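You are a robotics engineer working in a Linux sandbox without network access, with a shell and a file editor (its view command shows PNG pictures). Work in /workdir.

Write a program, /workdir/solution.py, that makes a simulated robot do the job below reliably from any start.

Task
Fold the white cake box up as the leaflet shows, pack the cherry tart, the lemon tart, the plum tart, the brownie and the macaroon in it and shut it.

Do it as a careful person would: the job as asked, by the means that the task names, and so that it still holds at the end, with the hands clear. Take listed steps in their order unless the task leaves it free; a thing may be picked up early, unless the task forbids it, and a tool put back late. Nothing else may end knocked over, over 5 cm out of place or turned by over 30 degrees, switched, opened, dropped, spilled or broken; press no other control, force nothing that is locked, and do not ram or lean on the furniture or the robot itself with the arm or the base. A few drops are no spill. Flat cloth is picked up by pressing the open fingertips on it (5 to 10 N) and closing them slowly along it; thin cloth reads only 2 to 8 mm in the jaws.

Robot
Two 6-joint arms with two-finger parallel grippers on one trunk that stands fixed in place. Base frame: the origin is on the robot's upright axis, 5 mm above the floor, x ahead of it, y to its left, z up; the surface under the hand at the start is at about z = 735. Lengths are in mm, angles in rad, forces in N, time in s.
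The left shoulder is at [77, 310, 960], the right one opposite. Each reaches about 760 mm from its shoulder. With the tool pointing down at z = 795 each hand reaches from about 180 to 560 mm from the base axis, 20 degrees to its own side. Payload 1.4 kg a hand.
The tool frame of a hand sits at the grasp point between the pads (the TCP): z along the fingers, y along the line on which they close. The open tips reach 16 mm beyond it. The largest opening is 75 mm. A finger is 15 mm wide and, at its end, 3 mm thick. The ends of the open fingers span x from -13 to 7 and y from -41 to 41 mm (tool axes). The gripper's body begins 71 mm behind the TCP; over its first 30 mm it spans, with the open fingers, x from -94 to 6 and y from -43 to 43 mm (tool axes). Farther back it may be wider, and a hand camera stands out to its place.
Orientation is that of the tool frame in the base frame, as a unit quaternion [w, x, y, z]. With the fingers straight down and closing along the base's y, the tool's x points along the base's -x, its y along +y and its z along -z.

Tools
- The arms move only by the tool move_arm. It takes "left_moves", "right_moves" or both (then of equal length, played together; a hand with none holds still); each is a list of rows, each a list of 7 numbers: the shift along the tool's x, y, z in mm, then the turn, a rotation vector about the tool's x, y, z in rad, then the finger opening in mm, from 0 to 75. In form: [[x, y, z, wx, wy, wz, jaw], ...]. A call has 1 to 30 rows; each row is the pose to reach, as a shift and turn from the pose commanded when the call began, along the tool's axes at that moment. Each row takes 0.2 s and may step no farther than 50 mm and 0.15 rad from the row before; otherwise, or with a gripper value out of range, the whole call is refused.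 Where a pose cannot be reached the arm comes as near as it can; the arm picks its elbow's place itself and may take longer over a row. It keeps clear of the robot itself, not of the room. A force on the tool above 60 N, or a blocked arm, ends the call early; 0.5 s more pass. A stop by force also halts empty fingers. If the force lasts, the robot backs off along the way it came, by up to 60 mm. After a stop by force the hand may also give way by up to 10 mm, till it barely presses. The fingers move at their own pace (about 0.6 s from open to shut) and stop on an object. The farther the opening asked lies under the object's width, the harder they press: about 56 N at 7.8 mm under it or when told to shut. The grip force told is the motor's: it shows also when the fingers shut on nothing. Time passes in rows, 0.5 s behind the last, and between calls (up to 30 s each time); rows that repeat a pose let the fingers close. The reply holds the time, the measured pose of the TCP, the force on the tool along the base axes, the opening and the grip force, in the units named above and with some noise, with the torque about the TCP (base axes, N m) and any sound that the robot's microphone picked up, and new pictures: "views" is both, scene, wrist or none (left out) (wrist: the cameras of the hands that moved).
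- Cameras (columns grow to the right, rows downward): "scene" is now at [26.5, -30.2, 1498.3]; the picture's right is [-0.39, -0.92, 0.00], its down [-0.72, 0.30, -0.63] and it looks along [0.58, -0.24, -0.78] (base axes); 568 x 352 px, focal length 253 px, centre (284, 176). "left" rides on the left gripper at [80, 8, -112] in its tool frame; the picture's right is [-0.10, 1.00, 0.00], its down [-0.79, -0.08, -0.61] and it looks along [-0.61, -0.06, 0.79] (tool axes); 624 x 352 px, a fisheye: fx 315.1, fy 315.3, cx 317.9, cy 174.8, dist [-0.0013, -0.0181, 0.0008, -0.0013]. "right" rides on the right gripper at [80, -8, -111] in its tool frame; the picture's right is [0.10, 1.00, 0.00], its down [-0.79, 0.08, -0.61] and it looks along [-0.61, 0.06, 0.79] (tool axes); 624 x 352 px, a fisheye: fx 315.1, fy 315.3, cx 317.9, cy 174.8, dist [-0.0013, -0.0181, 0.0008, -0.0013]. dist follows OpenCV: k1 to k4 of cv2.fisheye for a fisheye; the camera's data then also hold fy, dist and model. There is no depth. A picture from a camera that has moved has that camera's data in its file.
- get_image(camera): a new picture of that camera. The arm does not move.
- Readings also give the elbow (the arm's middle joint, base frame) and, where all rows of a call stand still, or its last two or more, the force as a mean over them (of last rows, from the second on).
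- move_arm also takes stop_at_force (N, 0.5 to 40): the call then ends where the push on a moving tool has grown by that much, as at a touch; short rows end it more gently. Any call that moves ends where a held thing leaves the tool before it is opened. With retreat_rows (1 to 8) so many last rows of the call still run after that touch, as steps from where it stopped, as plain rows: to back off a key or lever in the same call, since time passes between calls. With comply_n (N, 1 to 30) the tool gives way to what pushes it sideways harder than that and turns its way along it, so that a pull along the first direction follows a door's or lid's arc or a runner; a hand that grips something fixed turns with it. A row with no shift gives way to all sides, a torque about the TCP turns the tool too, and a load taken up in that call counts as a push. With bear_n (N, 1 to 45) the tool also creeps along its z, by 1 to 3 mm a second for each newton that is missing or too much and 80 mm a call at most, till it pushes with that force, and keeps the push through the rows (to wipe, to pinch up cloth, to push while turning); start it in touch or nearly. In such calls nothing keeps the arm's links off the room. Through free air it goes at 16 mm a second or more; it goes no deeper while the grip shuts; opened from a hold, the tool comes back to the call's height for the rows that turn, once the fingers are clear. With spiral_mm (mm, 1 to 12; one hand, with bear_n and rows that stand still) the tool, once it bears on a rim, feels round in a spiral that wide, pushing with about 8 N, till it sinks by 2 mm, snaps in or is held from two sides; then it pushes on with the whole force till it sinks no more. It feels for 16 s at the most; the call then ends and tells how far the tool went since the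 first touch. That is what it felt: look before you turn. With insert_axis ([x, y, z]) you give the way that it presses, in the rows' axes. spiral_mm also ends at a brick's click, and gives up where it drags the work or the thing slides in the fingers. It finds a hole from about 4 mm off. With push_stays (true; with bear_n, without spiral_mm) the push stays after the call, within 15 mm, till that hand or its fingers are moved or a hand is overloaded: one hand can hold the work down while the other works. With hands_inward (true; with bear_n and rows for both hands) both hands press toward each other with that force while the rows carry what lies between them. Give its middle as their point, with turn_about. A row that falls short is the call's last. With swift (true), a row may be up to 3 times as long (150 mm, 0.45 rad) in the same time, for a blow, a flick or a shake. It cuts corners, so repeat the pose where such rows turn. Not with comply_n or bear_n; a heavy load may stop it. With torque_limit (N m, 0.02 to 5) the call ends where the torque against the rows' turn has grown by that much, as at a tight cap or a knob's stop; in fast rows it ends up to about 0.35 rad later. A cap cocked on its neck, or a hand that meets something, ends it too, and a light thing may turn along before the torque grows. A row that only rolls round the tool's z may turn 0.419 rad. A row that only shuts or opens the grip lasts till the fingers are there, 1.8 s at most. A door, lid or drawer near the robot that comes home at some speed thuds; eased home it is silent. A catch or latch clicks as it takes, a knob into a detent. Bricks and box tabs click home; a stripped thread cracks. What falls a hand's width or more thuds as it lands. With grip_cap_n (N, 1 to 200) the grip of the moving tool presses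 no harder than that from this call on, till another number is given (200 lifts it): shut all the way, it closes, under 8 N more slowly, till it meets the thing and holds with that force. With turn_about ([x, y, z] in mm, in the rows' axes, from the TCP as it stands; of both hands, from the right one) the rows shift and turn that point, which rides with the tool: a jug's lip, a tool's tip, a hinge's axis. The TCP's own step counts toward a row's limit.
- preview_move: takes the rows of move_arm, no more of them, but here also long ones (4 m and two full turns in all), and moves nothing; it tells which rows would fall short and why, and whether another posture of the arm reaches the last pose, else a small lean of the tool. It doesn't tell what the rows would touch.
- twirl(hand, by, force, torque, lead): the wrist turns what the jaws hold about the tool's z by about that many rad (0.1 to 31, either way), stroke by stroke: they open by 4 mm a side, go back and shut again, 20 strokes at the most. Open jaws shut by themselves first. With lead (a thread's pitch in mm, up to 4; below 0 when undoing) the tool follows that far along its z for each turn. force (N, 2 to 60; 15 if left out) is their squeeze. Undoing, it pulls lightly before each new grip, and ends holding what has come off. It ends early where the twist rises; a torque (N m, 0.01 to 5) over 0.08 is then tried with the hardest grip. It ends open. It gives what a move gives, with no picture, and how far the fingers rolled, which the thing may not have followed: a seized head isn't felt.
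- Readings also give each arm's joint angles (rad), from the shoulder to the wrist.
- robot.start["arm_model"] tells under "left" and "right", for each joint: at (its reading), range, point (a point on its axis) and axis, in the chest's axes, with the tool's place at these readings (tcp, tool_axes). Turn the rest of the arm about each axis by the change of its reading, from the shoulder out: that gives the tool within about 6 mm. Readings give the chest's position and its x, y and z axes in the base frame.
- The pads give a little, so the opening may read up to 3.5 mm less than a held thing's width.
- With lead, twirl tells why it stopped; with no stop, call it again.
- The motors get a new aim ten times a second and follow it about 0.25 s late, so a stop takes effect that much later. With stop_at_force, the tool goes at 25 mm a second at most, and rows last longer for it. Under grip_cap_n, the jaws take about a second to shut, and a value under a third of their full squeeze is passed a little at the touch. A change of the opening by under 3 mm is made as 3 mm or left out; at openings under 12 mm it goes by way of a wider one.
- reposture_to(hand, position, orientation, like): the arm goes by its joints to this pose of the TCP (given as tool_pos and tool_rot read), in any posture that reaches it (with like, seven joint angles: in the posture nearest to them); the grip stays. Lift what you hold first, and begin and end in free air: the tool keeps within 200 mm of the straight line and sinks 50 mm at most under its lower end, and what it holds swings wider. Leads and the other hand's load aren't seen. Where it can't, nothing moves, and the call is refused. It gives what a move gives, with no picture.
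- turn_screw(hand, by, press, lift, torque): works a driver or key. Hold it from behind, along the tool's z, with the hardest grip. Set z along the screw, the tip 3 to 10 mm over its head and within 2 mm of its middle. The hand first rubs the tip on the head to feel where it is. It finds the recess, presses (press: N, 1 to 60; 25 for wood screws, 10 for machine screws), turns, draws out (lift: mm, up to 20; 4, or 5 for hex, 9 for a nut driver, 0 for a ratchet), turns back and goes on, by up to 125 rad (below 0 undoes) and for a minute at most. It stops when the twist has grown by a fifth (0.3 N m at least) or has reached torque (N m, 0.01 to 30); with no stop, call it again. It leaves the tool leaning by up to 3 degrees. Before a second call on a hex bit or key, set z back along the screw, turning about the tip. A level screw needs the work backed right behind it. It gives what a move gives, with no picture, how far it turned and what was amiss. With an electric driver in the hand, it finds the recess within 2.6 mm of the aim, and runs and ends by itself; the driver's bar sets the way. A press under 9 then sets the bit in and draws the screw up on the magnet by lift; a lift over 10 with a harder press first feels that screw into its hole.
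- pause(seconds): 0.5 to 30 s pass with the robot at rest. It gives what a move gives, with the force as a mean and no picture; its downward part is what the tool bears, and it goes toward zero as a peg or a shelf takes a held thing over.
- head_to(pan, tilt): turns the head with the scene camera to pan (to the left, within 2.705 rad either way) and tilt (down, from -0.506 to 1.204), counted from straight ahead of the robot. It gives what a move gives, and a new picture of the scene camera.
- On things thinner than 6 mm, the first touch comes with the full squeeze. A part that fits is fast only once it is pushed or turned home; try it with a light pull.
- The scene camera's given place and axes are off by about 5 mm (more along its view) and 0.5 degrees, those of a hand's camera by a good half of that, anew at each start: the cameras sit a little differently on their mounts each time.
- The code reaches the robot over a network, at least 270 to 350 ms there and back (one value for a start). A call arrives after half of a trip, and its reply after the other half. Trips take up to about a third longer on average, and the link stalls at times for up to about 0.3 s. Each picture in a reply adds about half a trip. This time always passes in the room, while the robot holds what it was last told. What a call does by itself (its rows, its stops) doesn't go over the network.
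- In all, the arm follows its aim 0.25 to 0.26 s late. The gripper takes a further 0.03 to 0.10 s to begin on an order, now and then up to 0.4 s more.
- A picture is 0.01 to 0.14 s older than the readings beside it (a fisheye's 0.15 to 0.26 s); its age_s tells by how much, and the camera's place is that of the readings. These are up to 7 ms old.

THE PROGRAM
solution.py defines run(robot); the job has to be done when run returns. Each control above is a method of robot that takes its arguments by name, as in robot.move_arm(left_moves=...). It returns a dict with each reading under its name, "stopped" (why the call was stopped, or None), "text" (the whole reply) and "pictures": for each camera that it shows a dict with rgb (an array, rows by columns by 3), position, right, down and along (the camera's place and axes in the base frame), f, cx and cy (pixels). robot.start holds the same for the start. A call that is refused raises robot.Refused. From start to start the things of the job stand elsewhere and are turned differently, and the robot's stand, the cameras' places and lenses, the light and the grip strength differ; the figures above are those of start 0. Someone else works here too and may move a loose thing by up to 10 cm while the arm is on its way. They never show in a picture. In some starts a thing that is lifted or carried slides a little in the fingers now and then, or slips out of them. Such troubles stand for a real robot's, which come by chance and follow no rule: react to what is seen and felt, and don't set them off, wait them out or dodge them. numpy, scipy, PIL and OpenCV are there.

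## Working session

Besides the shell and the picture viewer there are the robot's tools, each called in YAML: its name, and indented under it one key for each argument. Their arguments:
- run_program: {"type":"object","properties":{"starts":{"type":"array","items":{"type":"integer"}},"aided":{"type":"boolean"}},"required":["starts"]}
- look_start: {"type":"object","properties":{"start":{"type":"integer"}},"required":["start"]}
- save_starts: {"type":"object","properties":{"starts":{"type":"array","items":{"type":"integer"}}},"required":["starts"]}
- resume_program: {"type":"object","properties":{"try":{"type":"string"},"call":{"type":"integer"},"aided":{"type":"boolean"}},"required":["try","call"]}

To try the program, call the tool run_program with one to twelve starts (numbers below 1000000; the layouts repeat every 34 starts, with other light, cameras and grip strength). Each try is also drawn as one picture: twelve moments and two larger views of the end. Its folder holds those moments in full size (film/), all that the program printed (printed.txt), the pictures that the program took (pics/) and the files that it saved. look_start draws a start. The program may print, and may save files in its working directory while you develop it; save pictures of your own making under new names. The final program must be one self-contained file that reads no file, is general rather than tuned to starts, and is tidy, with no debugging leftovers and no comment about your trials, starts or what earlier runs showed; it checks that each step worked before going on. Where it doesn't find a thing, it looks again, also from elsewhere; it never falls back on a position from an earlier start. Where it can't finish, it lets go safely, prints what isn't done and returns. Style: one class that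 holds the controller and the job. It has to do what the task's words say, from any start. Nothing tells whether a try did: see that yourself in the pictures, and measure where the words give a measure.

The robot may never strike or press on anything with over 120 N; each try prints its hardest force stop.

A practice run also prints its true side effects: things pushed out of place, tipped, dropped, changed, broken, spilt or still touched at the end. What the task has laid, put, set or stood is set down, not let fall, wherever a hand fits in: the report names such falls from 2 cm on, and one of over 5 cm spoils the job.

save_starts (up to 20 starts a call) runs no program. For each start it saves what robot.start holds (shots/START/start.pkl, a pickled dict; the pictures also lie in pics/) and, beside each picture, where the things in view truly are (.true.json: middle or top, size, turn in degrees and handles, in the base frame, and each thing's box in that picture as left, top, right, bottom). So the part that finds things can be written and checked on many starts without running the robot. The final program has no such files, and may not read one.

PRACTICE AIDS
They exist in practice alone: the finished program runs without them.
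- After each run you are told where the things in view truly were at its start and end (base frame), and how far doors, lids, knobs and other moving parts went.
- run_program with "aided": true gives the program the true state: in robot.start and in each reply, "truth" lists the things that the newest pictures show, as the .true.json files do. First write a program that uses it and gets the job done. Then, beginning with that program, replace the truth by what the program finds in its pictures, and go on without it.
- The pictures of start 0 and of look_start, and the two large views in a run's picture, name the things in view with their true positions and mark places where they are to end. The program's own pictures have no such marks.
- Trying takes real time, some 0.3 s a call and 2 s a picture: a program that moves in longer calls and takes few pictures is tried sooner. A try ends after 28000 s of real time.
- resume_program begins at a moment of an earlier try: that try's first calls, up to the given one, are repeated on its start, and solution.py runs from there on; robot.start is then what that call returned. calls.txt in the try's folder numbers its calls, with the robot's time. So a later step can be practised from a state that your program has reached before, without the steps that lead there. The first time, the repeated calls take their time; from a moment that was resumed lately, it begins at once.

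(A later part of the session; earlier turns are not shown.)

```bash
cd /workdir/dev; W=150 ./nt.sh 164_108 180 191 | grep -v see;  W=150 ./nt.sh 159_120 | grep -A7 'ROLL THE' | grep -v see
```

```text
182 bend front plan 84 jaw 57 w 58 g 0.0
184 [[-43, 41], [1, -1]] -45 F [3. 4. 17.] w 58.3 g 0.0 [88, 88, 6, 102, 100, 89, 88] [453.0, -234.0, 745.0] 0 tab -39.8/41.9
185 [[-43, 40], [1, -2]] -45 F [2. 4. 18.] w 58.3 g 0.1 [86, 90, 6, 100, 98, 89, 89] [453.0, -235.0, 745.0] 0 tab -40.8/41.7
186 [[-21, -3], [3, -10]] -17 F [0. 5. 33.] w 23.0 g 15.4 [88, 96, 62, 90, 90, 90, 90] [453.0, -235.0, 745.0] 0 tab -64.1/4.0
187 [[-25, 10], [-1, 2]] -18 F [1. 3. 12.] w 22.8 g 14.2 [88, 95, 63, 90, 90, 90, 90] [453.0, -235.0, 745.0] 0 tab -64.2/4.0
188 [[-32, 14], [2, 13]] -3 F [-4. 4. -0.] w 32.2 g 1.5 [88, 95, 52, 89, 89, 90, 90] [453.0, -235.0, 745.0] 0 tab -57.2/8.1
189 [[-9, 14], [2, 14]] -2 F [1. -4. 0.] w 8.6 g 57.3 [90, 71, 109, 90, 90, 88, 88] [453.0, -235.0, 745.0] 0 tab -80.2/3.3
190 !! heard: click, click squeeze_home
190 [[-10, 12], [2, 12]] 0 F [2. -2. 1.] w 9.4 g 5.7 [90, 80, 100, 90, 90, 88, 88] [453.0, -235.0, 745.0] 0 tab -80.2/2.2
191 [[-39, 68], [38, 69]] 1 F [-2. 3. -2.] w 74.9 g 0.0 [89, 81, 98, 90, 90, 88, 88] [453.0, -235.0, 745.0] 0 tab -79.0/2.1
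135 ROLL THE INNER WALL OVER AND LOCK ITS TABS (r+1/-50/8 l+1/45/0) room 5 cpu 77
138 bend front plan 84 jaw 55 w 56 g 0.1
140 [[-45, 35], [1, -6]] -42 F [1. 6. 20.] w 59.2 g 0.1 [86, 92, 5, 92, 93, 89, 89] [370.0, -202.0, 743.0] 0 tab -40.9/40.5
141 [[-45, 35], [1, -6]] -42 F [0. 6. 21.] w 59.2 g 0.1 [89, 90, 4, 90, 90, 89, 89] [370.0, -204.0, 743.0] 0 tab -38.5/40.1
142 [[-21, -7], [5, -15]] -18 F [-2. 8. 29.] w 25.1 g 25.0 [90, 98, 56, 90, 90, 90, 90] [371.0, -202.0, 743.0] 0 tab -61.6/4.0
143 [[-24, 5], [1, -3]] -18 F [1. 3. 9.] w 24.5 g 15.4 [90, 98, 57, 90, 90, 90, 90] [371.0, -202.0, 743.0] 0 tab -62.2/4.1
144 [[-27, 8], [5, 7]] -2 F [-2. 5. -4.] w 30.1 g 3.2 [88, 97, 53, 89, 89, 90, 90] [369.0, -200.0, 744.0] 0 tab -59.3/6.5
```

```bash
cd /workdir/dev; ./mk.sh; cat logs.py | head -20; cat > t_inner.py <<'E'
from ov import *
import sys
for pat in sys.argv[1:]:
  for run in runs(pat):
    L=load(run); ns=[e['n'] for _,r,e in L if e and 'see' in e and e['see'][2][:1]==('top',) and 'unbend' in e['tag']]
    if not ns: continue
    s,r,e=at(L,ns[-1]); views=s.views(r['pictures']); a=s.angle('top')+s.angle('inner'); x0,P0=s.x.copy(),s.P.copy(); out=[]
    for top in (a,5):
        s.x,s.P=x0.copy(),P0.copy(); s.loosen(3,1,top=(top,5),inner=(a-top,5))
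        x,P,t=s.fit(views,s.x,(16,10,6,4,3)); out.append((t.sum(1)@[1,-.4],x[S.CREASE['top']],x[S.CREASE['inner']]))
    print(run[-12:],'true',round(s.truth['top']['now']),round(s.truth['inner']['now']),'margin',round(out[0][0]-out[1][0]),np.round(out[0][1:]),np.round(out[1][1:]))
E
python3 t_inner.py 159 164
```

```text
import sys,pickle,glob,copy; sys.path.insert(0,'/workdir'); sys.path.insert(0,'/workdir/dev')
import numpy as np, cv2
from PIL import Image
def load(run): return pickle.load(open(f'/workdir/runs/{run}/log.pkl','rb'))
def runs(pat): return sorted(p.split('/')[-2] for p in glob.glob(f'/workdir/runs/{pat}/log.pkl'))
def sheet(ims,cols,out='/tmp/a.png',k=1,labels=None):
    ims=[cv2.resize(np.ascontiguousarray(i if i.ndim==3 else np.dstack([i]*3)).astype(np.uint8),(int(ims[0].shape[1]*k),int(ims[0].shape[0]*k)),interpolation=cv2.INTER_AREA if k<=1 else cv2.INTER_CUBIC) for i in ims]
    for i,l in zip(ims,labels or []): cv2.putText(i,str(l),(3,14),0,.5,(255,255,0),1)
    while len(ims)%cols: ims.append(ims[0]*0)
    Image.fromarray(np.vstack([np.hstack(ims[i:i+cols]) for i in range(0,len(ims),cols)])).save(out)
```

```bash
cd /workdir/dev; time python3 t_inner.py '159*' '164*' '148*'
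```

```text
159_start112 true 64 1 margin 0 [64. -0.] [ 8. 62.]
159_start113 true 68 1 margin 1 [68. -0.] [ 8. 66.]
159_start114 true 67 1 margin 3 [66. -0.] [ 8. 64.]
159_start115 true 66 1 margin 10 [66. -0.] [ 8. 63.]
159_start116 true 69 1 margin 4 [69. -0.] [ 8. 67.]
159_start117 true 70 1 margin 3 [70.  0.] [ 8. 68.]
159_start118 true 62 1 margin 12 [63. -0.] [ 7. 60.]
159_start119 true 69 1 margin 9 [69. -0.] [ 8. 66.]
159_start120 true 66 1 margin 7 [65. -0.] [ 8. 63.]
159_start121 true 7 73 margin -3 [73.  0.] [ 8. 71.]
159_start122 true 67 6 margin 3 [70.  0.] [ 8. 68.]
159_start123 true 68 1 margin 3 [67. -0.] [ 8. 65.]
164_start108 true 67 1 margin 2 [66. -0.] [ 8. 64.]
164_start122 true 5 74 margin -2 [71.  0.] [ 8. 69.]
164_start50 true 66 1 margin 12 [68. -0.] [ 8. 65.]
148_start100 true 65 1 margin 10 [65. -0.] [ 8. 62.]
148_start101 true 63 1 margin 4 [64. -0.] [ 8. 61.]
148_start102 true 69 1 margin 0 [68.  0.] [ 8. 66.]
148_start103 true 67 1 margin 4 [67. -0.] [ 8. 64.]
148_start104 true 71 1 margin 0 [71.  0.] [ 8. 69.]
148_start106 true 66 1 margin 1 [67.  0.] [ 8. 64.]
148_start107 true 68 1 margin 1 [69. -0.] [ 8. 67.]
148_start109 true 69 1 margin 10 [69. -0.] [ 8. 67.]
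148_start110 true 71 1 margin 0 [71. -0.] [ 8. 69.]
148_start111 true 65 1 margin 0 [65. -0.] [ 8. 63.]
real	0m9.939s
user	0m8.854s
sys	0m1.960s
```

```bash
cd /workdir/dev; python3 - <<'E'
from ed import sub
f='p4_fold.py'
t=open(f).read()
a=t.index('    def coax('); b=t.index('    # ------------------------------------------------------------------ holding the card down')
t=t[:a]+'''    def coax(self, name):
        """Lifts a flap on whose edge the fingers slip: by tipping the box if a wall stands to take it by, else by an ear."""
        self.stubborn = True
        if self.angle(ACROSS[name]) > 70:
            return self.tip_box(name, self.room_for(self.tip_stances, name))
        for misses in (1, 1, 2):
            if self.angle(name) < FLAT:
                stance = self.room_for(self.flap_stance, name, (108, -104) if name == 'sideR' else (-108, 104))
                self.call_up(stance.hand)
                self.stroke_flap(name, stance._replace(along=stance.along + 5 * stance.flip * (stance.pitch > 0)), misses)

    def fold_flap(self, name, stance):
        """Strokes a flap till it is seen to rest steeply enough. The stance is chosen anew when the box has slid."""
        _, wanted, enough = FOLDS[name.rstrip('RL')]
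        misses, coaxings, place = 0, 2 * (name in ACROSS and self.failures != 2), self.x[PLACE]
        self.call_up(stance.hand)
        for _ in range(18):
            before = self.angle(name)
            if before >= (enough if misses else wanted) or misses == len(PRISES):
                break
            if coaxings and before < 5 and (misses > 1 or self.stubborn):
                self.coax(name)
                stance, coaxings = None, coaxings - 1
            else:
                if not stance or np.linalg.norm((self.x[PLACE] - place) * [1, 1, 150]) > 25:
                    stance, place = self.room_for(self.flap_stance, name), self.x[PLACE]
                    self.call_up(stance.hand)
                self.stroke_flap(name, stance, misses)
            misses = (misses + 1) * (self.angle(name) < before + 2)
        if self.angle(name) < enough:
            raise Trouble('a flap springs back too far')

'''+t[b:]
a=t.index("        self.move(left=take + swing, speed=60, grip=25"); b=t.index('    # ------------------------------------------------------------------ the ears')
t=t[:a]+'''        self.move(left=take + swing, speed=60, grip=25)
        self.move(right=[self.holding(hold, 0, 4), self.holding(hold), self.backed_off(hold)], speed=80, hold=1)
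        self.move(left=swing[::-1], speed=60, hold=2)
        self.move(left=leave, speed=80, grip=200)
        self.loosen(**{name: (SET * (option[1] - FLEX), 8)})
        self.park('left')
        above = self.vantage('right', self.crease(name)[:3, 3], 200)
        self.see(self.travel('right', above, 75., hold=2, views='both'), name, highest=50)

'''+t[b:]
open(f,'w').write(t)
sub(f,'''    def tip_stances(self, name):''','''    def backed_off(self, hold):
        """The holding hand drawn back along its fingers, so that the flap can rise."""
        way = self.holding(hold)
        return way._replace(pose=way.pose @ pose(p=-35 * UP))

    def tip_stances(self, name):''')
sub(f,'''[self.holding(hold, 0, PRESS)], near, swing[-1]) if self.ease('right', self.holding(hold, 65)) > 0 else -1)''',
'''[self.holding(hold, 0, PRESS), self.backed_off(hold)], near, swing[-1]) if self.ease('right', self.holding(hold, 65)) > 0 else -1)''')
# the wall whose inner crease gave way
sub(f,'''        y, z = ends[int(name == 'top' or name == 'front' and self.angle(name) < FLAT)][1:] - [0, CARD / 2]''',
'''        y, z = ends[int(name == 'top' or name == 'front' and (self.angle(name) < FLAT or self.crest() == 'inner'))][1:] - [0, CARD / 2]''')
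sub(f,'''    def roll_ways(self, stance):''','''    def crest(self):
        """Which of the two creases along the front wall's top is taken to have given way."""
        return 'top' if self.angle('top') > 30 else 'inner'

    def swap_crest(self):
        top = 8 if self.crest() == 'top' else 66
        self.loosen(top=(top, 3), inner=(self.angle('top') + self.angle('inner') - top, 8))

    def roll_ways(self, stance):''')
sub(f,'''        level = [at(62, 60, (32, 8)), at(62, 60, (8, 1)), at(62, 60, force=(-5, -8)),
                 *(at(*point, force=(-12, -12)) for point in finer([(62, 60), (51, 57), (42, 60)], 3)), at(42, 60, force=(-8, -20))]
        path = finer([(42, 60), (35, 54), (30, 47), (26, 39), (22, 31), (17, 23)], 3)
        return at(56, 60, (62, 40)), level, [at(*point, force=(-5, -30)) for point in path]''',
'''        path = finer(ROLLS[self.crest()], 3)
        level = [at(*path[0], (32, 8)), at(*path[0], (8, 1)), at(*path[0], force=(-5, -8)),
                 *(at(*point, force=(-12, -12)) for point in path[:7]), at(*path[6], force=(-8, -20))]
        return at(56, 60, (62, 40)), level, [at(*point, force=(-5, -30)) for point in path[6:]]''')
sub(f,'''hold=2, views='both'), 'top')''','''hold=2, views='both'), self.crest())''')
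sub(f,'''            raise Trouble('the inner wall jams on the ears')''','''            self.swap_crest()
            raise Trouble('the inner wall does not roll over')''')
sub('p0_head.py','''# Angles and spreads of the creases that the locked''','''# Leans and jaw openings that level the inner wall and roll it over, for each crease at which it may be bent.
ROLLS = {'top': [(62, 60), (51, 57), (42, 60), (35, 54), (30, 47), (26, 39), (22, 31), (17, 23)],
         'inner': [(64, 62), (56, 57), (49, 54), (42, 48), (35, 42), (28, 36), (22, 30), (17, 22)]}

# Angles and spreads of the creases that the locked''')
sub('p5_plan.py','''            raise Trouble('the arms do not reach')
        return choice
''','''            raise Trouble('the arms do not reach')
        return choice

    def room_for(self, plan, *arguments):
        """Makes room for a part of a step."""
        return self.make_room([Step('', [], partial(plan, *arguments), None)])
''')
sub('dbg.py','''s.left=len(steps); t=''','''s.left=len(steps) if steps[0].what else s.left; t=''')
E
cat > e_part.py <<'E'
def exp(s):
    steps=CakeBoxPacker.steps(s); names=[t.what for t in steps]
    a=[i for i,n in enumerate(names) if FROM in n][0]; b=[i for i,n in enumerate(names) if TO in n][0]
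    for i in range(a,b+1):
        if not s.attempt(steps[i:]): break
E
./part.sh 164_122 185 'roll the' 'left wing'; cd ..; timeout 280 python3 dev/fake.py 122 | tail -12 | cut -c1-150
```

```text
213 FOLD THE RIGHT WING IN r+1/0/0 room 39 cpu 0
213  ((right 100 209 60 38 0) (l+1/-45/28 45)) room 35 cpu 0
223  r+1/0/0 room 39 cpu 0
226   drift 26
229   drift 13
230 FOLD THE LEFT WING IN r-1/0/0 room 28 cpu 0
230  ((right -100 209 90 12 0) (l-1/45/28 38)) room 25 cpu 0
239  r-1/0/0 room 28 cpu 0
241   drift 149
244   drift 153
247   drift 153
248 END t 1061 cpu 3
```

```bash
cd /workdir/dev; python3 - <<'E'
from ed import sub
sub('p4_fold.py',"return 'top' if self.angle('top') > 30 else 'inner'","return 'inner' if self.angle('top') < 30 < self.angle('inner') else 'top'")
E
./part.sh 164_122 185 'roll the' 'left wing'
```

```text
(no output)
```

resume_program:
  try: "164_start122"
  call: 185
  aided: true

```text
start 122: the program ran to its end; ended at 1142 s after 92 calls; force stops 1, the hardest at 60 N; side effects: none; picture: runs/165_start122/film.png
truly, at the start (base frame, mm): white cake box middle [417.0, -49.0, 747.0], turned -174.0 degrees; cherry tart middle [408.0, 350.0, 768.0], turned 107.0 degrees; white cake box inside top [418.0, -50.0, 749.0], turned -174.0 degrees; lemon tart middle [430.0, 273.0, 768.0], turned 144.0 degrees; plum tart middle [453.0, 196.0, 768.0], turned -179.0 degrees; brownie middle [346.0, 294.0, 770.0], turned 115.0 degrees; macaroon middle [372.0, 208.0, 770.0], turned 107.0 degrees; white cake box right side middle [301.0, -61.0, 747.0], turned to 0.0 degrees (shut 90.0, open 0.0); white cake box right front ear middle [290.0, 47.0, 747.0], turned to 0.0 degrees (shut 90.0, open 0.0); white cake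 box right back ear middle [312.0, -167.0, 747.0], turned to 0.0 degrees (shut 90.0, open 0.0); white cake box front wall middle [406.0, 58.0, 747.0], turned to -0.0 degrees (shut 90.0, open 0.0); white cake box wall top middle [404.0, 82.0, 747.0], turned to -0.0 degrees (shut 90.0, open 0.0); white cake box inner wall middle [401.0, 105.0, 747.0], turned to 0.0 degrees (shut 90.0, open 0.0); white cake box back wall middle [429.0, -155.0, 747.0], turned to -0.0 degrees (shut 90.0, open 0.0); cooling board middle [395.0, 262.0, 752.0], turned -163.0 degrees; white cake box right lid wing middle [332.0, -271.0, 747.0], turned to 0.0 degrees (shut 90.0, open 0.0)
truly, at the end (base frame, mm): white cake box middle [385.0, -195.0, 747.0], turned 175.0 degrees; cherry tart middle [408.0, 350.0, 768.0], turned 107.0 degrees; white cake box inside top [385.0, -197.0, 749.0], turned 175.0 degrees; lemon tart middle [430.0, 273.0, 768.0], turned 144.0 degrees; plum tart middle [453.0, 196.0, 768.0], turned -179.0 degrees; brownie middle [346.0, 294.0, 770.0], turned 115.0 degrees; macaroon middle [372.0, 208.0, 770.0], turned 107.0 degrees; white cake box right lid wing middle [258.0, -396.0, 747.0], turned to 0.3 degrees (shut 90.0, open 0.0); white cake box lid flap middle [356.0, -501.0, 747.0], turned to 0.0 degrees (shut 90.0, open 0.0); white cake box lid middle [365.0, -404.0, 747.0], turned to -0.0 degrees (shut 90.0, open 0.0); white cake box right back ear middle [301.0, -272.0, 771.0], turned to 87.0 degrees (shut 90.0, open 0.0); white cake box back wall middle [375.0, -302.0, 747.0], turned to 0.0 degrees (shut 90.0, open 0.0); white cake box left lid wing middle [472.0, -417.0, 749.0], turned to 7.2 degrees (shut 90.0, open 0.0); white cake box left back ear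 middle [452.0, -286.0, 769.0], turned to 88.6 degrees (shut 90.0, open 0.0); cooling board middle [395.0, 262.0, 752.0], turned -163.0 degrees; white cake box right side middle [286.0, -186.0, 768.0], turned to 81.5 degrees (shut 90.0, open 0.0)
truly, parts that move: white cake box right side turns from 90 (shut) to 0 (open) degrees: 0 at the start, 0 to 138.6 on the way, 81.5 at the end; white cake box right front ear turns from 90 (shut) to 0 (open) degrees: 0 at the start, -9 to 147.9 on the way, 80.2 at the end; white cake box right back ear turns from 90 (shut) to 0 (open) degrees: 0 at the start, -9.9 to 166.2 on the way, 87 at the end; white cake box front wall turns from 90 (shut) to 0 (open) degrees: -0 at the start, -0.1 to 92.1 on the way, 41.5 at the end; white cake box wall top turns from 90 (shut) to 0 (open) degrees: -0 at the start, -0 to 58.2 on the way, 25.1 at the end; white cake box inner wall turns from 90 (shut) to 0 (open) degrees: 0 at the start, -0.4 to 130.2 on the way, 74.2 at the end; white cake box back wall turns from 90 (shut) to 0 (open) degrees: -0 at the start, -4.9 to 3.1 on the way, 0 at the end; white cake box right lid wing turns from 90 (shut) to 0 (open) degrees: 0 at the start, 0 to 0.3 on the way, 0.3 at the end
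```

```bash
cd /workdir/dev; W=150 ./nt.sh 165_122 185 | sed 's/, 74[0-9].0\]/]/; s/\.0//g'
```

```text
185 ROLL THE INNER WALL OVER AND LOCK ITS TABS (r+1/-50/12 l+1/45/0) room 9 cpu 0
188 bend front plan 84 jaw 51 w 51 g 0
189 see 0.69 top=78 moved [1.2 -5.5 -0.3] 
190 [[-44, 41], [1, -1]] -43 F [1. 5. 19.] w 58.5 g 0.1 [86, 8, 94, 89, 89, 78, 81] [414, -125] 0 tab -47.5/42.9
191 [[-45, 42], [1, -1]] -44 F [-0. 6. 21.] w 60.3 g 0 [51, 10, 101, 82, 81, 78, 81] [415, -131] 0 tab -75.9/52.3
192 [[-34, 5], [5, -9]] -19 F [1. 6. 31.] w 39.2 g 34.4 [54, 7, 106, 86, 83, 80, 81] [413, -134] 0 tab -73.7/50.2
193 [[-50, 41], [-4, -1]] -43 F [0. 5. 20.] w 59.6 g 0.2 [42, 9, 104, 78, 81, 82, 82] [412, -135] 0 tab -83.8/52
194 [[-40, 7], [-1, -9]] -21 F [1. 6. 32.] w 40 g 31.5 [51, 8, 110, 87, 87, 84, 84] [410, -140] 0 tab -75.3/47.5
195 [[-54, 43], [-9, -1]] -44 F [1. 6. 19.] w 60.3 g 0.1 [48, 8, 108, 82, 82, 83, 85] [411, -138] 0 tab -77.6/49.3
196 [[-46, 7], [-6, -9]] -21 F [2. 4. 30.] w 40 g 35.6 [52, 8, 114, 88, 88, 88, 89] [408, -143] 0 tab -73.7/44.2
197 [[-56, 43], [-12, -1]] -44 F [2. 4. 17.] w 59.6 g 0 [48, 8, 114, 85, 85, 88, 88] [408, -143] 0 tab -77/45.2
198 FAIL the inner wall does not roll over ['double_wall:1561', 'roll_down:1492']
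203 see 0.84 front=51 inner=66 moved [-6.5 -16.2 -6.1] ERR wingL 0/7
204 see 0.75 front=49 inner=68 ERR fearR 96/80
204 ROLL THE INNER WALL OVER AND LOCK ITS TABS (r+1/-50/12 l+1/45/0) room 5 cpu 1
205 see 0.82 ERR fearR 96/80
207 bend front plan 84 jaw 60 w 60 g 0
208 see 0.78 inner=70 
209 [[-35, 41], [1, -2]] -50 F [3. 2. 15.] w 53.3 g 0 [85, 9, 97, 88, 89, 79, 83] [405, -149] 0 tab -48.5/41.4
210 [[-35, 41], [0, -1]] -50 F [2. 4. 17.] w 53.3 g 0 [92, 11, 90, 99, 105, 79, 82] [405, -150] 0 tab -42.9/39.9
211 !! stopped in row 11 (left hand): the force on the tool passed its limit at 60 roll_down
211 FAIL a move ended early (stopped in row 11 (left hand): the force on the tool passed its limit at 60 N (the reading ['double_wall:1561', 'roll_dow
221 see 0.89 front=54 inner=71 moved [-2.9 -12.6 1.4] ERR wingL 0/7
222 see 0.90 front=52 inner=75 ERR fearR 94/80 ERR fearL 93/82
222 ROLL THE INNER WALL OVER AND LOCK ITS TABS (r+1/-50/8 l+1/45/0) room 5 cpu 1
224 see 0.85 ERR fearR 96/80
226 bend front plan 84 jaw 62 w 62 g 0.1
227 see 0.83 inner=72 
228 [[-36, 41], [1, -2]] -50 F [0. 7. 19.] w 54 g 0.1 [85, 10, 95, 88, 89, 79, 83] [399, -169] 0 tab -48.3/41.7
229 [[-36, 41], [1, -2]] -50 F [0. 7. 19.] w 54 g 0.1 [92, 12, 88, 100, 105, 79, 82] [399, -169] 0 tab -42.6/40.2
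230 [[-21, -2], [3, -10]] -17 F [-2. 7. 32.] w 22.9 g 8.6 [89, 44, 115, 90, 90, 86, 86] [399, -169] 0 tab -66.8/9
231 !! stopped in row 2 (left hand): the held thing left the tool; the commanded p hold_middle
232 [[-24, 8], [-1, 1]] -17 F [-2. 2. 9.] w 21.8 g 1.8 [90, 37, 123, 90, 90, 86, 86] [397, -171] 0 tab -68/8.9
233 [[-34, 11], [1, 9]] -2 F [3. -3. 1.] w 32.6 g 2.1 [87, 29, 112, 89, 89, 86, 86] [397, -171] 0 tab -57.5/17.9
234 [[-32, 15], [3, 14]] -2 F [0. -1. -3.] w 32.2 g 2 [87, 26, 115, 89, 89, 86, 86] [397, -171] 0 tab -57.9/17.8
235 [[-10, 13], [1, 13]] -1 F [2. -4. 0.] w 8.5 g 49.5 [91, 56, 123, 90, 90, 88, 88] [397, -171] 0 tab -80.1/4.7
236 [[-11, 11], [1, 11]] 1 F [-1. 1. 4.] w 9.6 g 4.4 [91, 58, 120, 90, 90, 88, 88] [397, -171] 0 tab -79.5/4.5
237 [[-15, 15], [1, 15]] 1 F [3. -6. 2.] w 12.9 g 4.4 [91, 50, 122, 90, 90, 87, 88] [397, -171] 0 tab -75.6/5.6
238 [[-10, 14], [1, 14]] -1 F [3. -6. -0.] w 8.5 g 52 [91, 57, 122, 90, 90, 88, 88] [397, -171] 0 tab -80.1/4.6
239 [[-12, 13], [0, 13]] 1 F [-1. 2. 2.] w 9.6 g 5.2 [91, 58, 120, 90, 90, 88, 88] [397, -171] 0 tab -79.4/4.5
240 [[-18, 16], [1, 16]] 1 F [-2. 3. -0.] w 16.6 g 1.5 [90, 49, 118, 90, 90, 87, 87] [397, -171] 0 tab -72.1/6.5
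241 [[-10, 15], [1, 15]] -1 F [-1. -0. 0.] w 8.5 g 51.9 [91, 57, 122, 90, 90, 87, 87] [397, -171] 0 tab -80.1/4.6
242 [[-12, 13], [0, 13]] 1 F [1. -3. 3.] w 9.6 g 4.8 [91, 58, 120, 90, 90, 87, 87] [397, -171] 0 tab -79.4/4.5
243 [[-15, 14], [1, 14]] 1 F [-3. 4. -0.] w 12.9 g 1.7 [90, 53, 120, 90, 90, 87, 87] [397, -171] 0 tab -75.8/5.4
244 [[-10, 14], [1, 14]] -1 F [-0. -2. -1.] w 8.5 g 51.7 [91, 57, 122, 90, 90, 87, 87] [397, -171] 0 tab -80.1/4.6
245 [[-11, 13], [1, 13]] 1 F [-2. 2. 3.] w 9.6 g 5 [91, 58, 120, 90, 90, 87, 88] [397, -171] 0 tab -79.5/4.5
246 [[-16, 14], [0, 15]] 1 F [1. -2. -1.] w 12.9 g 3.1 [90, 52, 121, 90, 90, 87, 87] [397, -171] 0 tab -75.8/5.5
247 see 0.79 front=54 inner=5 ERR sideR 88/82 ERR fearR 90/81 ERR fearL 90/83
247 [[-29, 41], [48, 47]] 5 F [4. -4. -6.] w 75.1 g 0.4 [53, 32, 74, 81, 83, 82, 85] [397, -171] 0 tab -73.1/55.9
254 FAIL the tabs did not click home ['double_wall:1568']
255 see 0.86 front=52 inner=6 ERR sideR 88/82 ERR wingL 0/7
256 see 0.78 front=48 inner=18 ERR fearR 92/81
256 ROLL THE INNER WALL OVER AND LOCK ITS TABS (r+1/-50/8 l+1/45/0) room 5 cpu 1
257 see 0.83 ERR fearR 92/81
258 bend front plan 84 jaw 60 w 60 g 0
259 see 0.73 top=102 moved [0.4 -3.1 -0.2] 
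260 [[-43, 40], [0, -2]] -44 F [-0. 5. 19.] w 58.1 g 0 [88, 32, 74, 90, '-', 79, 83] [394, -177] 0 tab -44.3/39.2
261 [[-43, 40], [1, -2]] -44 F [1. 7. 20.] w 58.5 g 0 [51, 36, 75, 79, '-', 80, 83] [394, -178] 0 tab -72.6/52.7
262 [[-35, 4], [4, -10]] -19 F [-4. 8. 32.] w 38.9 g 39.6 [57, 7, 106, 85, '-', 82, 83] [389, -183] 0 tab -70.6/48.9
263 [[-51, 41], [-6, -2]] -44 F [0. 6. 21.] w 59.9 g 0 [46, 31, 86, 81, '-', 84, 84] [388, -185] 0 tab -76.2/49.3
264 [[-41, 5], [-3, -9]] -21 F [-0. 7. 32.] w 39.2 g 40.5 [52, 10, 110, 87, '-', 87, 87] [384, -190] 0 tab -73.4/45.2
265 !! stopped in row 11 (right hand): the held thing left the tool; the commanded roll_down
266 [[-54, 42], [-9, -1]] -44 F [-3. 6. 20.] w 59.9 g 0.1 [45, 33, 83, 79, '-', 82, 85] [386, -193] 0 tab -77.8/50.6
267 [[-46, 6], [-7, -10]] -22 F [0. 4. 30.] w 40 g 31.8 [50, 12, 107, 86, '-', 86, 86] [385, -194] 0 tab -75/46.4
268 [[-56, 41], [-12, -1]] -44 F [-3. 6. 19.] w 58.8 g 0 [41, 31, 93, 83, '-', 87, 87] [385, -195] 0 tab -79.4/46.2
269 FAIL the inner wall does not roll over ['double_wall:1561', 'roll_down:1492']
277 END t 1142 cpu 27
```

```bash
cd /workdir/dev; head -3 ../runs/165_start122/calls.txt | cut -c1-120; tail -2 ../runs/165_start122/calls.txt | cut -c1-120; cat > t_x.py <<'E'
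from ov import *
from itertools import product
for run,n in (('165_start122',236),('159_start120',145),('164_start108',189)):
    s,r,e=at(load(runs(run)[0]),n); pts=s.obstacles(box=False); print(run,s.x[S.PLACE])
    for u in (50,70):
        print(u,[(h,p,round(s.room('right',[s.holding(S.Hold('right',u,-80,h,p,0),42,25),s.holding(S.Hold('right',u,-80,h,p,0),62)],pts,s.goal['left']))) for h,p in product((30,60,90,120),(12,24,34))])
E
python3 t_x.py
```

```text
1 5.4 s move_arm
2 6.9 s head_to
3 13.8 s move_arm
276 1140.6 s reposture_to
277 1141.6 s move_arm
165_start122 [ 392.3 -174.8    3.2]
50 [(30, 12, -49), (30, 24, -38), (30, 34, -61), (60, 12, -47), (60, 24, -40), (60, 34, -36), (90, 12, -46), (90, 24, -33), (90, 34, -34), (120, 12, -46), (120, 24, -47), (120, 34, -37)]
70 [(30, 12, -33), (30, 24, -46), (30, 34, -70), (60, 12, -32), (60, 24, -28), (60, 34, -29), (90, 12, -33), (90, 24, -14), (90, 34, -16), (120, 12, -35), (120, 24, -31), (120, 34, -27)]
159_start120 [ 368.5 -200.4    3.2]
50 [(30, 12, -48), (30, 24, -48), (30, 34, -68), (60, 12, -49), (60, 24, -45), (60, 34, -39), (90, 12, -44), (90, 24, -31), (90, 34, -37), (120, 12, -44), (120, 24, -44), (120, 34, -34)]
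70 [(30, 12, -39), (30, 24, -52), (30, 34, -66), (60, 12, -29), (60, 24, -30), (60, 34, -47), (90, 12, -25), (90, 24, -14), (90, 34, -18), (120, 12, -27), (120, 24, -29), (120, 34, -22)]
164_start108 [ 464.6 -227.2    3. ]
50 [(30, 12, -36), (30, 24, -52), (30, 34, -51), (60, 12, -37), (60, 24, -38), (60, 34, -37), (90, 12, -37), (90, 24, -35), (90, 34, -45), (120, 12, -44), (120, 24, -48), (120, 34, -37)]
70 [(30, 12, -51), (30, 24, -61), (30, 34, -50), (60, 12, -52), (60, 24, -48), (60, 34, -50), (90, 12, -54), (90, 24, -52), (90, 34, -49), (120, 12, -57), (120, 24, -49), (120, 34, -42)]
```

```bash
cd /workdir/dev; cat > e_x.py <<'E'
def exp(s):
    st=s.upright(Stance('left',1,45,0))[1]; frame=s.crease('front')
    def at(height,tilt,jaw,press=0.,m=0.):
        w=s.fingertip(frame,st,(-3.4,height),tilt,jaw,(0,-press)); return w._replace(push=w.push+np.r_[0,0,0,m*frame[:3,0]])
    def go(tag,ways,**k):
        s.move(left=ways,**k); s.say(tag); rep(s,'left','front',*WATCH[:3])
    for g in (22,14):
        go('up',[at(14,1,13),at(28,1,13)],speed=50,hold=2,grip=9)
        go(f'grip{g}',[at(28,1,0)],hold=6,grip=g)
        for p in (16,24,32):
            go(f'press{p}',[at(20,1,0,q) for q in np.linspace(p-8,p,5)],hold=2)
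        go('ease',[at(5,1,0,3)],hold=4,grip=1)
        if s.clicks>1: return
    for m in (500,900):
        go('up',[at(14,1,13),at(18,1,13)],speed=50,hold=2,grip=9)
        go('back',[at(18,-8,0,5,-m/2)],hold=6,grip=25)
        go('forth',[at(18,0,0,12,0),at(18,10,0,18,m)],speed=20,hold=3)
        go('ease',[at(14,1,0,3)],hold=4,grip=1)
        if s.clicks>1: return
E
./mk.sh dev/e_x.py runs/165_start122 235; cd ..; python3 dev/fake.py 122 | tail -2 | cut -c1-150
```

```text
249 EXC Trouble('the left arm cannot reach a pose') ['go:2408', 'move:467', 'aims:446']
249 END t 1039 cpu 1
```

resume_program:
  try: "165_start122"
  call: 235
  aided: true

```text
start 122: the program ran to its end; ended at 1033 s after 12 calls; force stops 1, the hardest at 60 N; side effects: cake box is still touched; cake box front is still touched; cake box inner is still touched; picture: runs/166_start122/film.png
truly, at the start (base frame, mm): white cake box middle [417.0, -49.0, 747.0], turned -174.0 degrees; cherry tart middle [408.0, 350.0, 768.0], turned 107.0 degrees; white cake box inside top [418.0, -50.0, 749.0], turned -174.0 degrees; lemon tart middle [430.0, 273.0, 768.0], turned 144.0 degrees; plum tart middle [453.0, 196.0, 768.0], turned -179.0 degrees; brownie middle [346.0, 294.0, 770.0], turned 115.0 degrees; macaroon middle [372.0, 208.0, 770.0], turned 107.0 degrees; white cake box right side middle [301.0, -61.0, 747.0], turned to 0.0 degrees (shut 90.0, open 0.0); white cake box right front ear middle [290.0, 47.0, 747.0], turned to 0.0 degrees (shut 90.0, open 0.0); white cake box right back ear middle [312.0, -167.0, 747.0], turned to 0.0 degrees (shut 90.0, open 0.0); white cake box front wall middle [406.0, 58.0, 747.0], turned to -0.0 degrees (shut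 90.0, open 0.0); white cake box wall top middle [404.0, 82.0, 747.0], turned to -0.0 degrees (shut 90.0, open 0.0); white cake box inner wall middle [401.0, 105.0, 747.0], turned to 0.0 degrees (shut 90.0, open 0.0); white cake box back wall middle [429.0, -155.0, 747.0], turned to -0.0 degrees (shut 90.0, open 0.0); cooling board middle [395.0, 262.0, 752.0], turned -163.0 degrees; white cake box right lid wing middle [332.0, -271.0, 747.0], turned to 0.0 degrees (shut 90.0, open 0.0)
truly, at the end (base frame, mm): white cake box middle [396.0, -170.0, 747.0], turned -176.0 degrees; cherry tart middle [408.0, 350.0, 768.0], turned 107.0 degrees; white cake box inside top [396.0, -172.0, 749.0], turned -176.0 degrees; lemon tart middle [430.0, 273.0, 768.0], turned 144.0 degrees; plum tart middle [453.0, 196.0, 768.0], turned -179.0 degrees; brownie middle [346.0, 294.0, 770.0], turned 115.0 degrees; macaroon middle [372.0, 208.0, 770.0], turned 107.0 degrees; white cake box front wall middle [390.0, -84.0, 768.0], turned to 90.6 degrees (shut 90.0, open 0.0); white cake box inner wall middle [390.0, -90.0, 771.0], turned to 119.3 degrees (shut 90.0, open 0.0); white cake box wall top middle [390.0, -87.0, 790.0], turned to 60.1 degrees (shut 90.0, open 0.0); white cake box right side middle [299.0, -177.0, 768.0], turned to 87.7 degrees (shut 90.0, open 0.0); white cake box right front ear middle [318.0, -92.0, 769.0], turned to 90.0 degrees (shut 90.0, open 0.0); white cake box right back ear middle [328.0, -260.0, 768.0], turned to 87.0 degrees (shut 90.0, open 0.0); white cake box left side middle [493.0, -163.0, 768.0], turned to 87.8 degrees (shut 90.0, open 0.0); white cake box back wall middle [404.0, -277.0, 747.0], turned to 0.0 degrees (shut 90.0, open 0.0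); white cake box lid middle [411.0, -379.0, 747.0], turned to -0.0 degrees (shut 90.0, open 0.0)
truly, parts that move: white cake box right side turns from 90 (shut) to 0 (open) degrees: 0 at the start, 0 to 88.5 on the way, 87.7 at the end; white cake box right front ear turns from 90 (shut) to 0 (open) degrees: 0 at the start, 0 to 99.7 on the way, 90 at the end; white cake box right back ear turns from 90 (shut) to 0 (open) degrees: 0 at the start, 0 to 87.2 on the way, 87 at the end; white cake box front wall turns from 90 (shut) to 0 (open) degrees: -0 at the start, -0 to 92.1 on the way, 90.6 at the end; white cake box wall top turns from 90 (shut) to 0 (open) degrees: -0 at the start, -0 to 60.1 on the way, 60.1 at the end; white cake box inner wall turns from 90 (shut) to 0 (open) degrees: 0 at the start, 0 to 123.9 on the way, 119.3 at the end; white cake box back wall turns from 90 (shut) to 0 (open) degrees: -0 at the start, -0 to -0 on the way, 0 at the end; white cake box right lid wing turns from 90 (shut) to 0 (open) degrees: 0 at the start, 0 to 0.3 on the way, 0.3 at the end
```

```bash
cd /workdir/dev; W=150 ./nt.sh 166_122 185 | sed 's/\[[0-9.]*, -[0-9.]*, 74[0-9].0\]//; s/\.0//g'
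```

```text
236 up
236 [[-15, 22], [0, 22]] 1 F [-2. 3. -2.] w 12.9 g 3.4 [90, 49, 122]  0 tab -74.3/6
237 grip22
237 [[-11, 22], [0, 22]] 1 F [-2. 3. 1.] w 8.5 g 20.2 [91, 57, 122]  0 tab -79.9/4.7
238 press16
238 [[-8, 18], [3, 18]] 2 F [-1. -1. 18.] w 8.5 g 19.4 [91, 59, 120]  0 tab -80.1/4.4
239 press24
239 [[-6, 2], [6, 3]] 2 F [-1. 2. 24.] w 8.9 g 21.3 [91, 60, 120]  0 tab -80.1/4.4
240 press32
240 [[-3, -4], [8, -4]] 3 F [2. -2. 32.] w 8.9 g 20.2 [91, 60, 119]  0 tab -80.1/4.3
241 ease
241 [[-10, 8], [2, 8]] 1 F [3. -5. 5.] w 9.2 g 5 [91, 60, 119]  0 tab -80.1/4.3
242 up
242 [[-13, 16], [1, 16]] 1 F [5. -7. -2.] w 11.8 g 3.1 [90, 54, 121]  0 tab -77.1/5.1
243 grip14
243 [[-10, 15], [2, 16]] 2 F [-0. 1. -0.] w 8.9 g 10.2 [91, 59, 120]  0 tab -80.1/4.5
244 press16
244 [[-7, 6], [5, 6]] 2 F [-3. 3. 15.] w 9.2 g 11.3 [91, 60, 120]  0 tab -80.2/4.4
245 press24
245 [[-5, 2], [7, 3]] 2 F [-2. 3. 25.] w 9.2 g 11.4 [91, 60, 119]  0 tab -80.1/4.3
246 press32
246 [[-2, -4], [9, -4]] 3 F [1. -1. 32.] w 8.9 g 10.6 [91, 60, 119]  0 tab -80.1/4.3
247 !! left hand out of reach, approached as far as the arm can: row 2 (row 2: the arm would meet the other arm; short by 6 mm and 017 rad) go
247 EXC Trouble('a move ended early (out of reach)') ['go:2408', 'move:492']
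247 END t 1033 cpu 1
```

```bash
cd /workdir/dev; cat > t_x.py <<'E'
from ov import *
from itertools import product
for run,n in (('165_start122',230),('159_start120',142),('164_start108',186)):
    s,r,e=at(load(runs(run)[0]),n); pts=s.obstacles(box=False); print(run,s.x[S.PLACE])
    def room(u,h,p):
        H=S.Hold('right',u,-81,h,p,0); return round(s.room('right',[s.holding(H,42,30),s.holding(H,62)],pts,s.goal['left']))
    for u in (55,75):
        print(u,[(h,p,room(u,h,p)) for h,p in [*product((45,70,90,110),(0,12,24)),*product((-45,-70,-90,-110),(-12,-24,-40))] if room(u,h,p)>-5])
E
python3 t_x.py
```

```text
165_start122 [ 392.3 -174.8    3.2]
55 [(-45, -24, 2), (-45, -40, 4), (-70, -12, 5), (-70, -24, 12), (-70, -40, 2), (-90, -12, 13), (-90, -24, 21), (-90, -40, 2)]
75 [(-45, -12, -3), (-45, -24, 2), (-45, -40, 11), (-70, -12, 5), (-70, -24, 15), (-70, -40, 2), (-90, -12, 12), (-90, -24, 21), (-90, -40, 3)]
159_start120 [ 368.5 -200.4    3.2]
55 [(-45, -24, 2), (-45, -40, 4), (-70, -12, 5), (-70, -24, 12), (-70, -40, 4), (-90, -12, 13), (-90, -24, 16), (-90, -40, -1)]
75 [(-45, -12, -3), (-45, -24, 2), (-45, -40, 11), (-70, -12, 5), (-70, -24, 15), (-70, -40, 4), (-90, -12, 13), (-90, -24, 16), (-90, -40, -1)]
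164_start108 [ 464.6 -227.2    3. ]
55 [(-45, -40, -3), (-70, -40, -4), (-90, -40, 0)]
75 [(-70, -40, -4), (-90, -40, -4)]
```

```bash
cd /workdir/dev; cat > t_x.py <<'E'
from ov import *
from itertools import product
for run in ['165_start122','164_start108']+runs('159*')[:8]:
    L=load(runs(run)[0]); n=[e['n'] for _,r,e in L if e and 'squeeze_home' in e.get('tag','') and e['args'].get('grip_cap_n')==1][0]
    s,r,e=at(L,n); pts=s.obstacles(box=False)
    def room(u,h,p):
        H=S.Hold('right',u,-88,h,p,0); return round(s.room('right',[s.holding(H,42,25),s.holding(H,56)],pts,s.goal['left']))
    print(run,s.x[S.PLACE],sorted([(room(u,h,p),u,h,p) for u,h,p in product((60,75,85),(-45,-60,-75,-90,-105,-120,60,75,90,105),(-18,-26,-34,26,34,42))])[::-1][:3])
E
python3 t_x.py
```

```text
165_start122 [ 392.3 -174.8    3.2] [(0, 60, -60, 42), (-1, 60, 75, -34), (-4, 75, -90, -34)]
164_start108 [ 464.6 -227.2    3. ] [(-1, 85, 75, -26), (-1, 75, 75, -26), (-2, 85, -75, 26)]
159_start112 [ 428.3 -147.3    3.7] [(2, 85, -120, -34), (0, 85, -90, 42), (0, 85, -120, -26)]
159_start113 [ 481.7 -226.3    3. ] [(-5, 75, -90, -26), (-5, 60, -60, 42), (-7, 85, 75, -26)]
159_start114 [ 411.3 -107.     3.3] [(0, 75, 90, -34), (-1, 85, -90, -34), (-1, 75, -90, -34)]Traceback (most recent call last):
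  File "/workdir/dev/t_x.py", line 4, in <module>
    L=load(runs(run)[0]); n=[e['n'] for _,r,e in L if e and 'squeeze_home' in e.get('tag','') and e['args'].get('grip_cap_n')==1][0]
                            ~~~~~~~~~~~~~~~~~~~~~~~~~~~~~~~~~~~~~~~~~~~~~~~~~~~~~~~~~~~~~~~~~~~~~~~~~~~~~~~~~~~~~~~~~~~~~~~~~~~~~^^^
IndexError: list index out of range
```

```bash
cd /workdir/dev; python3 - <<'E'
from ed import sub
f='p4_fold.py'
t=open(f).read()
a=t.index('    def tip_ways('); b=t.index('    # ------------------------------------------------------------------ the ears')
t=t[:a]+'''    def tip_ways(self, name, wall, stance, most):
        """A hand takes the box by a wall, tips it about a flap's crease, sets it down and leaves."""
        def at(angle, jaw=0., height=18.):
            return self.fingertip(self.swung(name, -angle) @ self.crease(wall), stance, (1, height), 0, jaw, (0, min(angle, 4)))

        return ([at(0, 44, 70), at(0, 44), *[at(0)] * 8], [at(angle) for angle in np.linspace(0, most, 7)],
                [*[at(0, 44)] * 4, at(0, 44, 70)])

    def tip_stances(self, name):
        """A hold on a flap's crease for one hand; for the other one a wall, a stance and the angle by which to tip the box."""
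        points, chosen = self.obstacles(box=False), {}
        _, (u, v), (side, _), _ = PANELS[name]
        hand, spot, headings = ('left', (u, max(v, 50)), 90 - side * np.array([30, 60, 0])) if side else ('right', (0, v + 1), (-90, -60, -120))
        holds = [Hold(OTHER[hand], *(spot - polar(5.5, heading)), heading, pitch, 0) for pitch in (38, 25, 12) for heading in headings]

        def room(option):
            take, swing, _ = self.tip_ways(name, *option)
            card = apply(self.swung(name, -option[2]), self.box_points())
            far = card[np.linalg.norm(card - swing[-1].pose[:3, 3], axis=1) > 110]
            least = min(self.room(hand, [take[0], *swing[::3]], points), self.room(hand, swing[-1:], far))
            if least > 0:
                high = np.vstack([points, card[card[:, 2] > self.x[2] + 25]])
                own, chosen[option] = self.roomiest(holds, lambda hold: self.hold_room(hold, high, swing[-1]))
                least = min(least, own)
            return least + 12 * (least > 8)

        least, option = self.roomiest([(wall, stance, most) for most in (45, 38, 32) for wall in HANDLES[name]
                                       for stance in self.stances([hand], (40 * PANELS[wall][2][0], 0), (0, 15, 28, -20))], room)
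        return least, (chosen.get(option), option)

    def tip_box(self, name, choice):
        """While one hand holds a flap's crease on the table, the other tips the box, so that the table bends the flap."""
        hold, option = choice
        hand = OTHER[hold.hand]
        self.calibrate(hand)
        self.call_up(hold.hand)
        self.hold_down(hold, 15)
        self.hover(hand, lambda: self.tip_ways(name, *option)[0][0])
        take, swing, leave = self.tip_ways(name, *option)
        self.move(**{hand: take + swing}, speed=60, grip=30, views='scene'); rep(self,hold.hand,name,name,'inner','front','lid','back',option[0])
        self.move(**{hand: swing[::-1] + leave}, speed=60)
        self.park(hand)
        self.lift_off(hold.hand)
        self.loosen(**{name: (SET * (option[2] - FLEX), 8)})
        above = self.vantage(hold.hand, self.crease(name)[:3, 3], 200)
        self.see(self.travel(hold.hand, above, 75., hold=2, views='both'), name, highest=50)

'''+t[b:]
open(f,'w').write(t)
sub(f,'''    def hold_down(self, hold):''','''    def hold_room(self, hold, points, other):
        """The room for a hold while the other hand is at a waypoint."""
        reaches = self.ease(hold.hand, self.holding(hold, 65)) > 0
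        return self.room(hold.hand, [self.holding(hold, 0, PRESS)], points, other) if reaches else -1

    def hold_down(self, hold, press=PRESS):''')
sub(f,"at(-1)._replace(speed=30), at(0, PRESS)]}, speed=100, hold=1)","at(-1)._replace(speed=30), at(0, press)]}, speed=100, hold=1)")
sub(f,'''self.roomiest(holds, lambda hold: self.room(
                    'left', [self.holding(hold, 0, PRESS)], points, swing[12]) if self.ease('left', self.holding(hold, 65)) > 0 else -1)''','''self.roomiest(holds, lambda hold: self.hold_room(hold, points, swing[12]))''')
sub(f,"if self.angle(ACROSS[name]) > 70:","if self.angle(HANDLES[name][0]) > 70:")
sub(f,"name in ACROSS and","name in HANDLES and")
sub(f,"(misses > 1 or self.stubborn):","(misses > (name != 'top') or self.stubborn):")
sub(f,'''        self.stubborn = True
''','''        self.stubborn |= name != 'top'
''')
sub('p0_head.py','''# For the flaps that can be bent by tipping the box, the wall by which to tip it.
ACROSS = {'sideR': 'sideL', 'sideL': 'sideR', 'wingR': 'sideL', 'wingL': 'sideR'}''','''# For the flaps that can be bent by tipping the box, the walls by which to take it.
HANDLES = {'sideR': ['sideL'], 'sideL': ['sideR'], 'wingR': ['sideL'], 'wingL': ['sideR'], 'top': ['sideR', 'sideL']}''')
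E
cat > t_x.py <<'E'
from ov import *
import time
for run in runs('159*')+runs('148*'):
    L=load(run); ns=[e['n'] for _,r,e in L if e and 'see' in e and e['see'][2][:1]==('top',)]
    if not ns: continue
    s,r,e=at(L,ns[0]-1); t=time.time(); room,c=s.tip_stances('top'); print(run[-3:],s.x[S.PLACE]*[1,1,57.3],round(room),S.short(c),round(time.time()-t))
E
./mk.sh; python3 t_x.py
```

```text
112 [ 440.6 -152.5  207.5] 20 ((left 3 -122 -120 38 0) (sideR r+1/0/15 45)) 0
113 [ 434.9 -247.6  185.1] 20 ((left 3 -122 -120 38 0) (sideR r+1/0/28 45)) 0
114 [ 416.2 -101.2  191.8] 21 ((left 3 -122 -120 25 0) (sideR r+1/0/28 32)) 1
115 [403.4 -96.6 185.6] 22 ((left 3 -122 -120 38 0) (sideR r+1/0/28 38)) 1
116 [ 368.2 -278.   176. ] 20 ((left 3 -122 -120 38 0) (sideR r+1/0/28 45)) 0
117 [ 384.8 -177.2  183.7] 21 ((left -3 -122 -60 25 0) (sideL r-1/0/28 38)) 1
118 [458.2 -74.4 193. ] 22 ((left 3 -122 -120 38 0) (sideR r+1/0/28 38)) 1
119 [ 414.9 -149.4  192.1] 21 ((left 3 -122 -120 25 0) (sideR r+1/0/28 38)) 1
120 [ 358.8 -122.7  176.2] 22 ((left -3 -122 -60 38 0) (sideL r-1/0/28 38)) 1
121 [ 404.9 -272.8  183.8] 20 ((left 3 -122 -120 38 0) (sideR r+1/0/28 45)) 0
122 [ 413.1 -123.4  193.3] 21 ((left 3 -122 -120 25 0) (sideR r+1/0/28 38)) 1
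123 [ 421.1 -242.1  162.2] 24 ((left -3 -122 -60 38 0) (sideL r-1/0/28 32)) 1
100 [ 401.7 -185.4  193.3] 21 ((left 3 -122 -120 25 0) (sideR r+1/0/28 38)) 1
101 [ 401.7 -271.   184.5] 20 ((left 3 -122 -120 38 0) (sideR r+1/0/28 45)) 0
102 [ 432.4 -224.6  161.3] 24 ((left -3 -122 -60 38 0) (sideL r-1/0/28 32)) 1
103 [ 423.  -172.5  192.8] 21 ((left 3 -122 -120 25 0) (sideR r+1/0/28 38)) 1
104 [ 405.4 -146.1  185.4] 20 ((left 3 -122 -120 25 0) (sideR r+1/0/28 32)) 1
106 [463.4 -73.4 191.9] 22 ((left 3 -122 -120 38 0) (sideR r+1/0/28 38)) 1
107 [ 418.6 -171.1  194.1] 21 ((left 3 -122 -120 25 0) (sideR r+1/0/28 38)) 1
109 [ 406.4 -230.8  168.3] 22 ((left -3 -122 -60 38 0) (sideL r-1/0/28 38)) 1
110 [ 414.3 -243.3  184.7] 20 ((left 3 -122 -120 38 0) (sideR r+1/0/28 45)) 0
111 [ 448.  -296.2  177.6] 24 ((left -3 -122 -60 38 0) (sideL r+1/-40/-20 38)) 1
```

```bash
cd /workdir/dev; cp p4_fold.py old/p4_166.py; python3 - <<'E'
from ed import sub
f='p4_fold.py'
sub(f,"(self.angle(name) < FLAT or self.crest() == 'inner'))]","self.angle(name) < FLAT)]")
t=open(f).read(); a=t.index('    def crest('); b=t.index('    def roll_ways('); open(f,'w').write(t[:a]+t[b:])
sub(f,"path = finer(ROLLS[self.crest()], 3)","path = finer([(62, 60), (51, 57), (42, 60), (35, 54), (30, 47), (26, 39), (22, 31), (17, 23)], 3)")
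sub(f,"self.crest())","'top')")
sub(f,"            self.swap_crest()\n","")
t=open('p0_head.py').read(); a=t.index('# Leans and jaw openings'); b=t.index('# Angles and spreads of the creases that the locked'); open('p0_head.py','w').write(t[:a]+t[b:])
sub(f,"(misses > (name != 'top') or self.stubborn):","(name == 'top' or misses > 1 or self.stubborn):")
E
cd ../runs; grep -lE 'F \[.*\] w .* \[[0-9]+, ([0-9]|1[0-9]), (9[0-9]|1[0-9][0-9]),' */notes.txt | tr '\n' ' '; cd ../dev; ./mk.sh; W=200 ./fk.sh 124 125
```

```text
067_start24/notes.txt 086_start19/notes.txt 086_start23/notes.txt 086_start30/notes.txt 086_start32/notes.txt 100_start23/notes.txt 100_start31/notes.txt 135_start26/notes.txt 145_start26/notes.txt 146_start26/notes.txt 159_start121/notes.txt 164_start122/notes.txt 165_start122/notes.txt == 124:  23 SLIDE [456. 54.8 165.4] -> [ 415. -150. 193.];135 SLIDE [ 415. -150. 193.] -> [460. -25. 177.];207 SLIDE [460. -25. 177.] -> [415. -75. 209.];223 SLIDE [415. -75. 209.] -> [415. -75. 185.];305 END
== 125:  23 SLIDE [ 482.3 -277. 166. ] -> [ 415. -275. 185.];114 SLIDE [ 415. -275. 185.] -> [ 460. -250. 161.];147 SLIDE [ 460. -250. 161.] -> [ 430. -125. 177.];217 SLIDE [ 430. -125. 177.] -> [ 445. -150. 
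```

```bash
cd /workdir; tail -2 solution.py; grep -c "def tip_box" solution.py; ls runs | tail -2
```

```text
    a=np.radians(np.cumsum([s.truth[k]['now'] for k in WATCH[:3]])); L=np.array([41.2,6.8,41.7]); return f'tab {-86.5-L@np.cos(a):.1f}/{1.5+L@np.sin(a):.1f}'
def exp(s): s.work()
1
165_start122
166_start122
```

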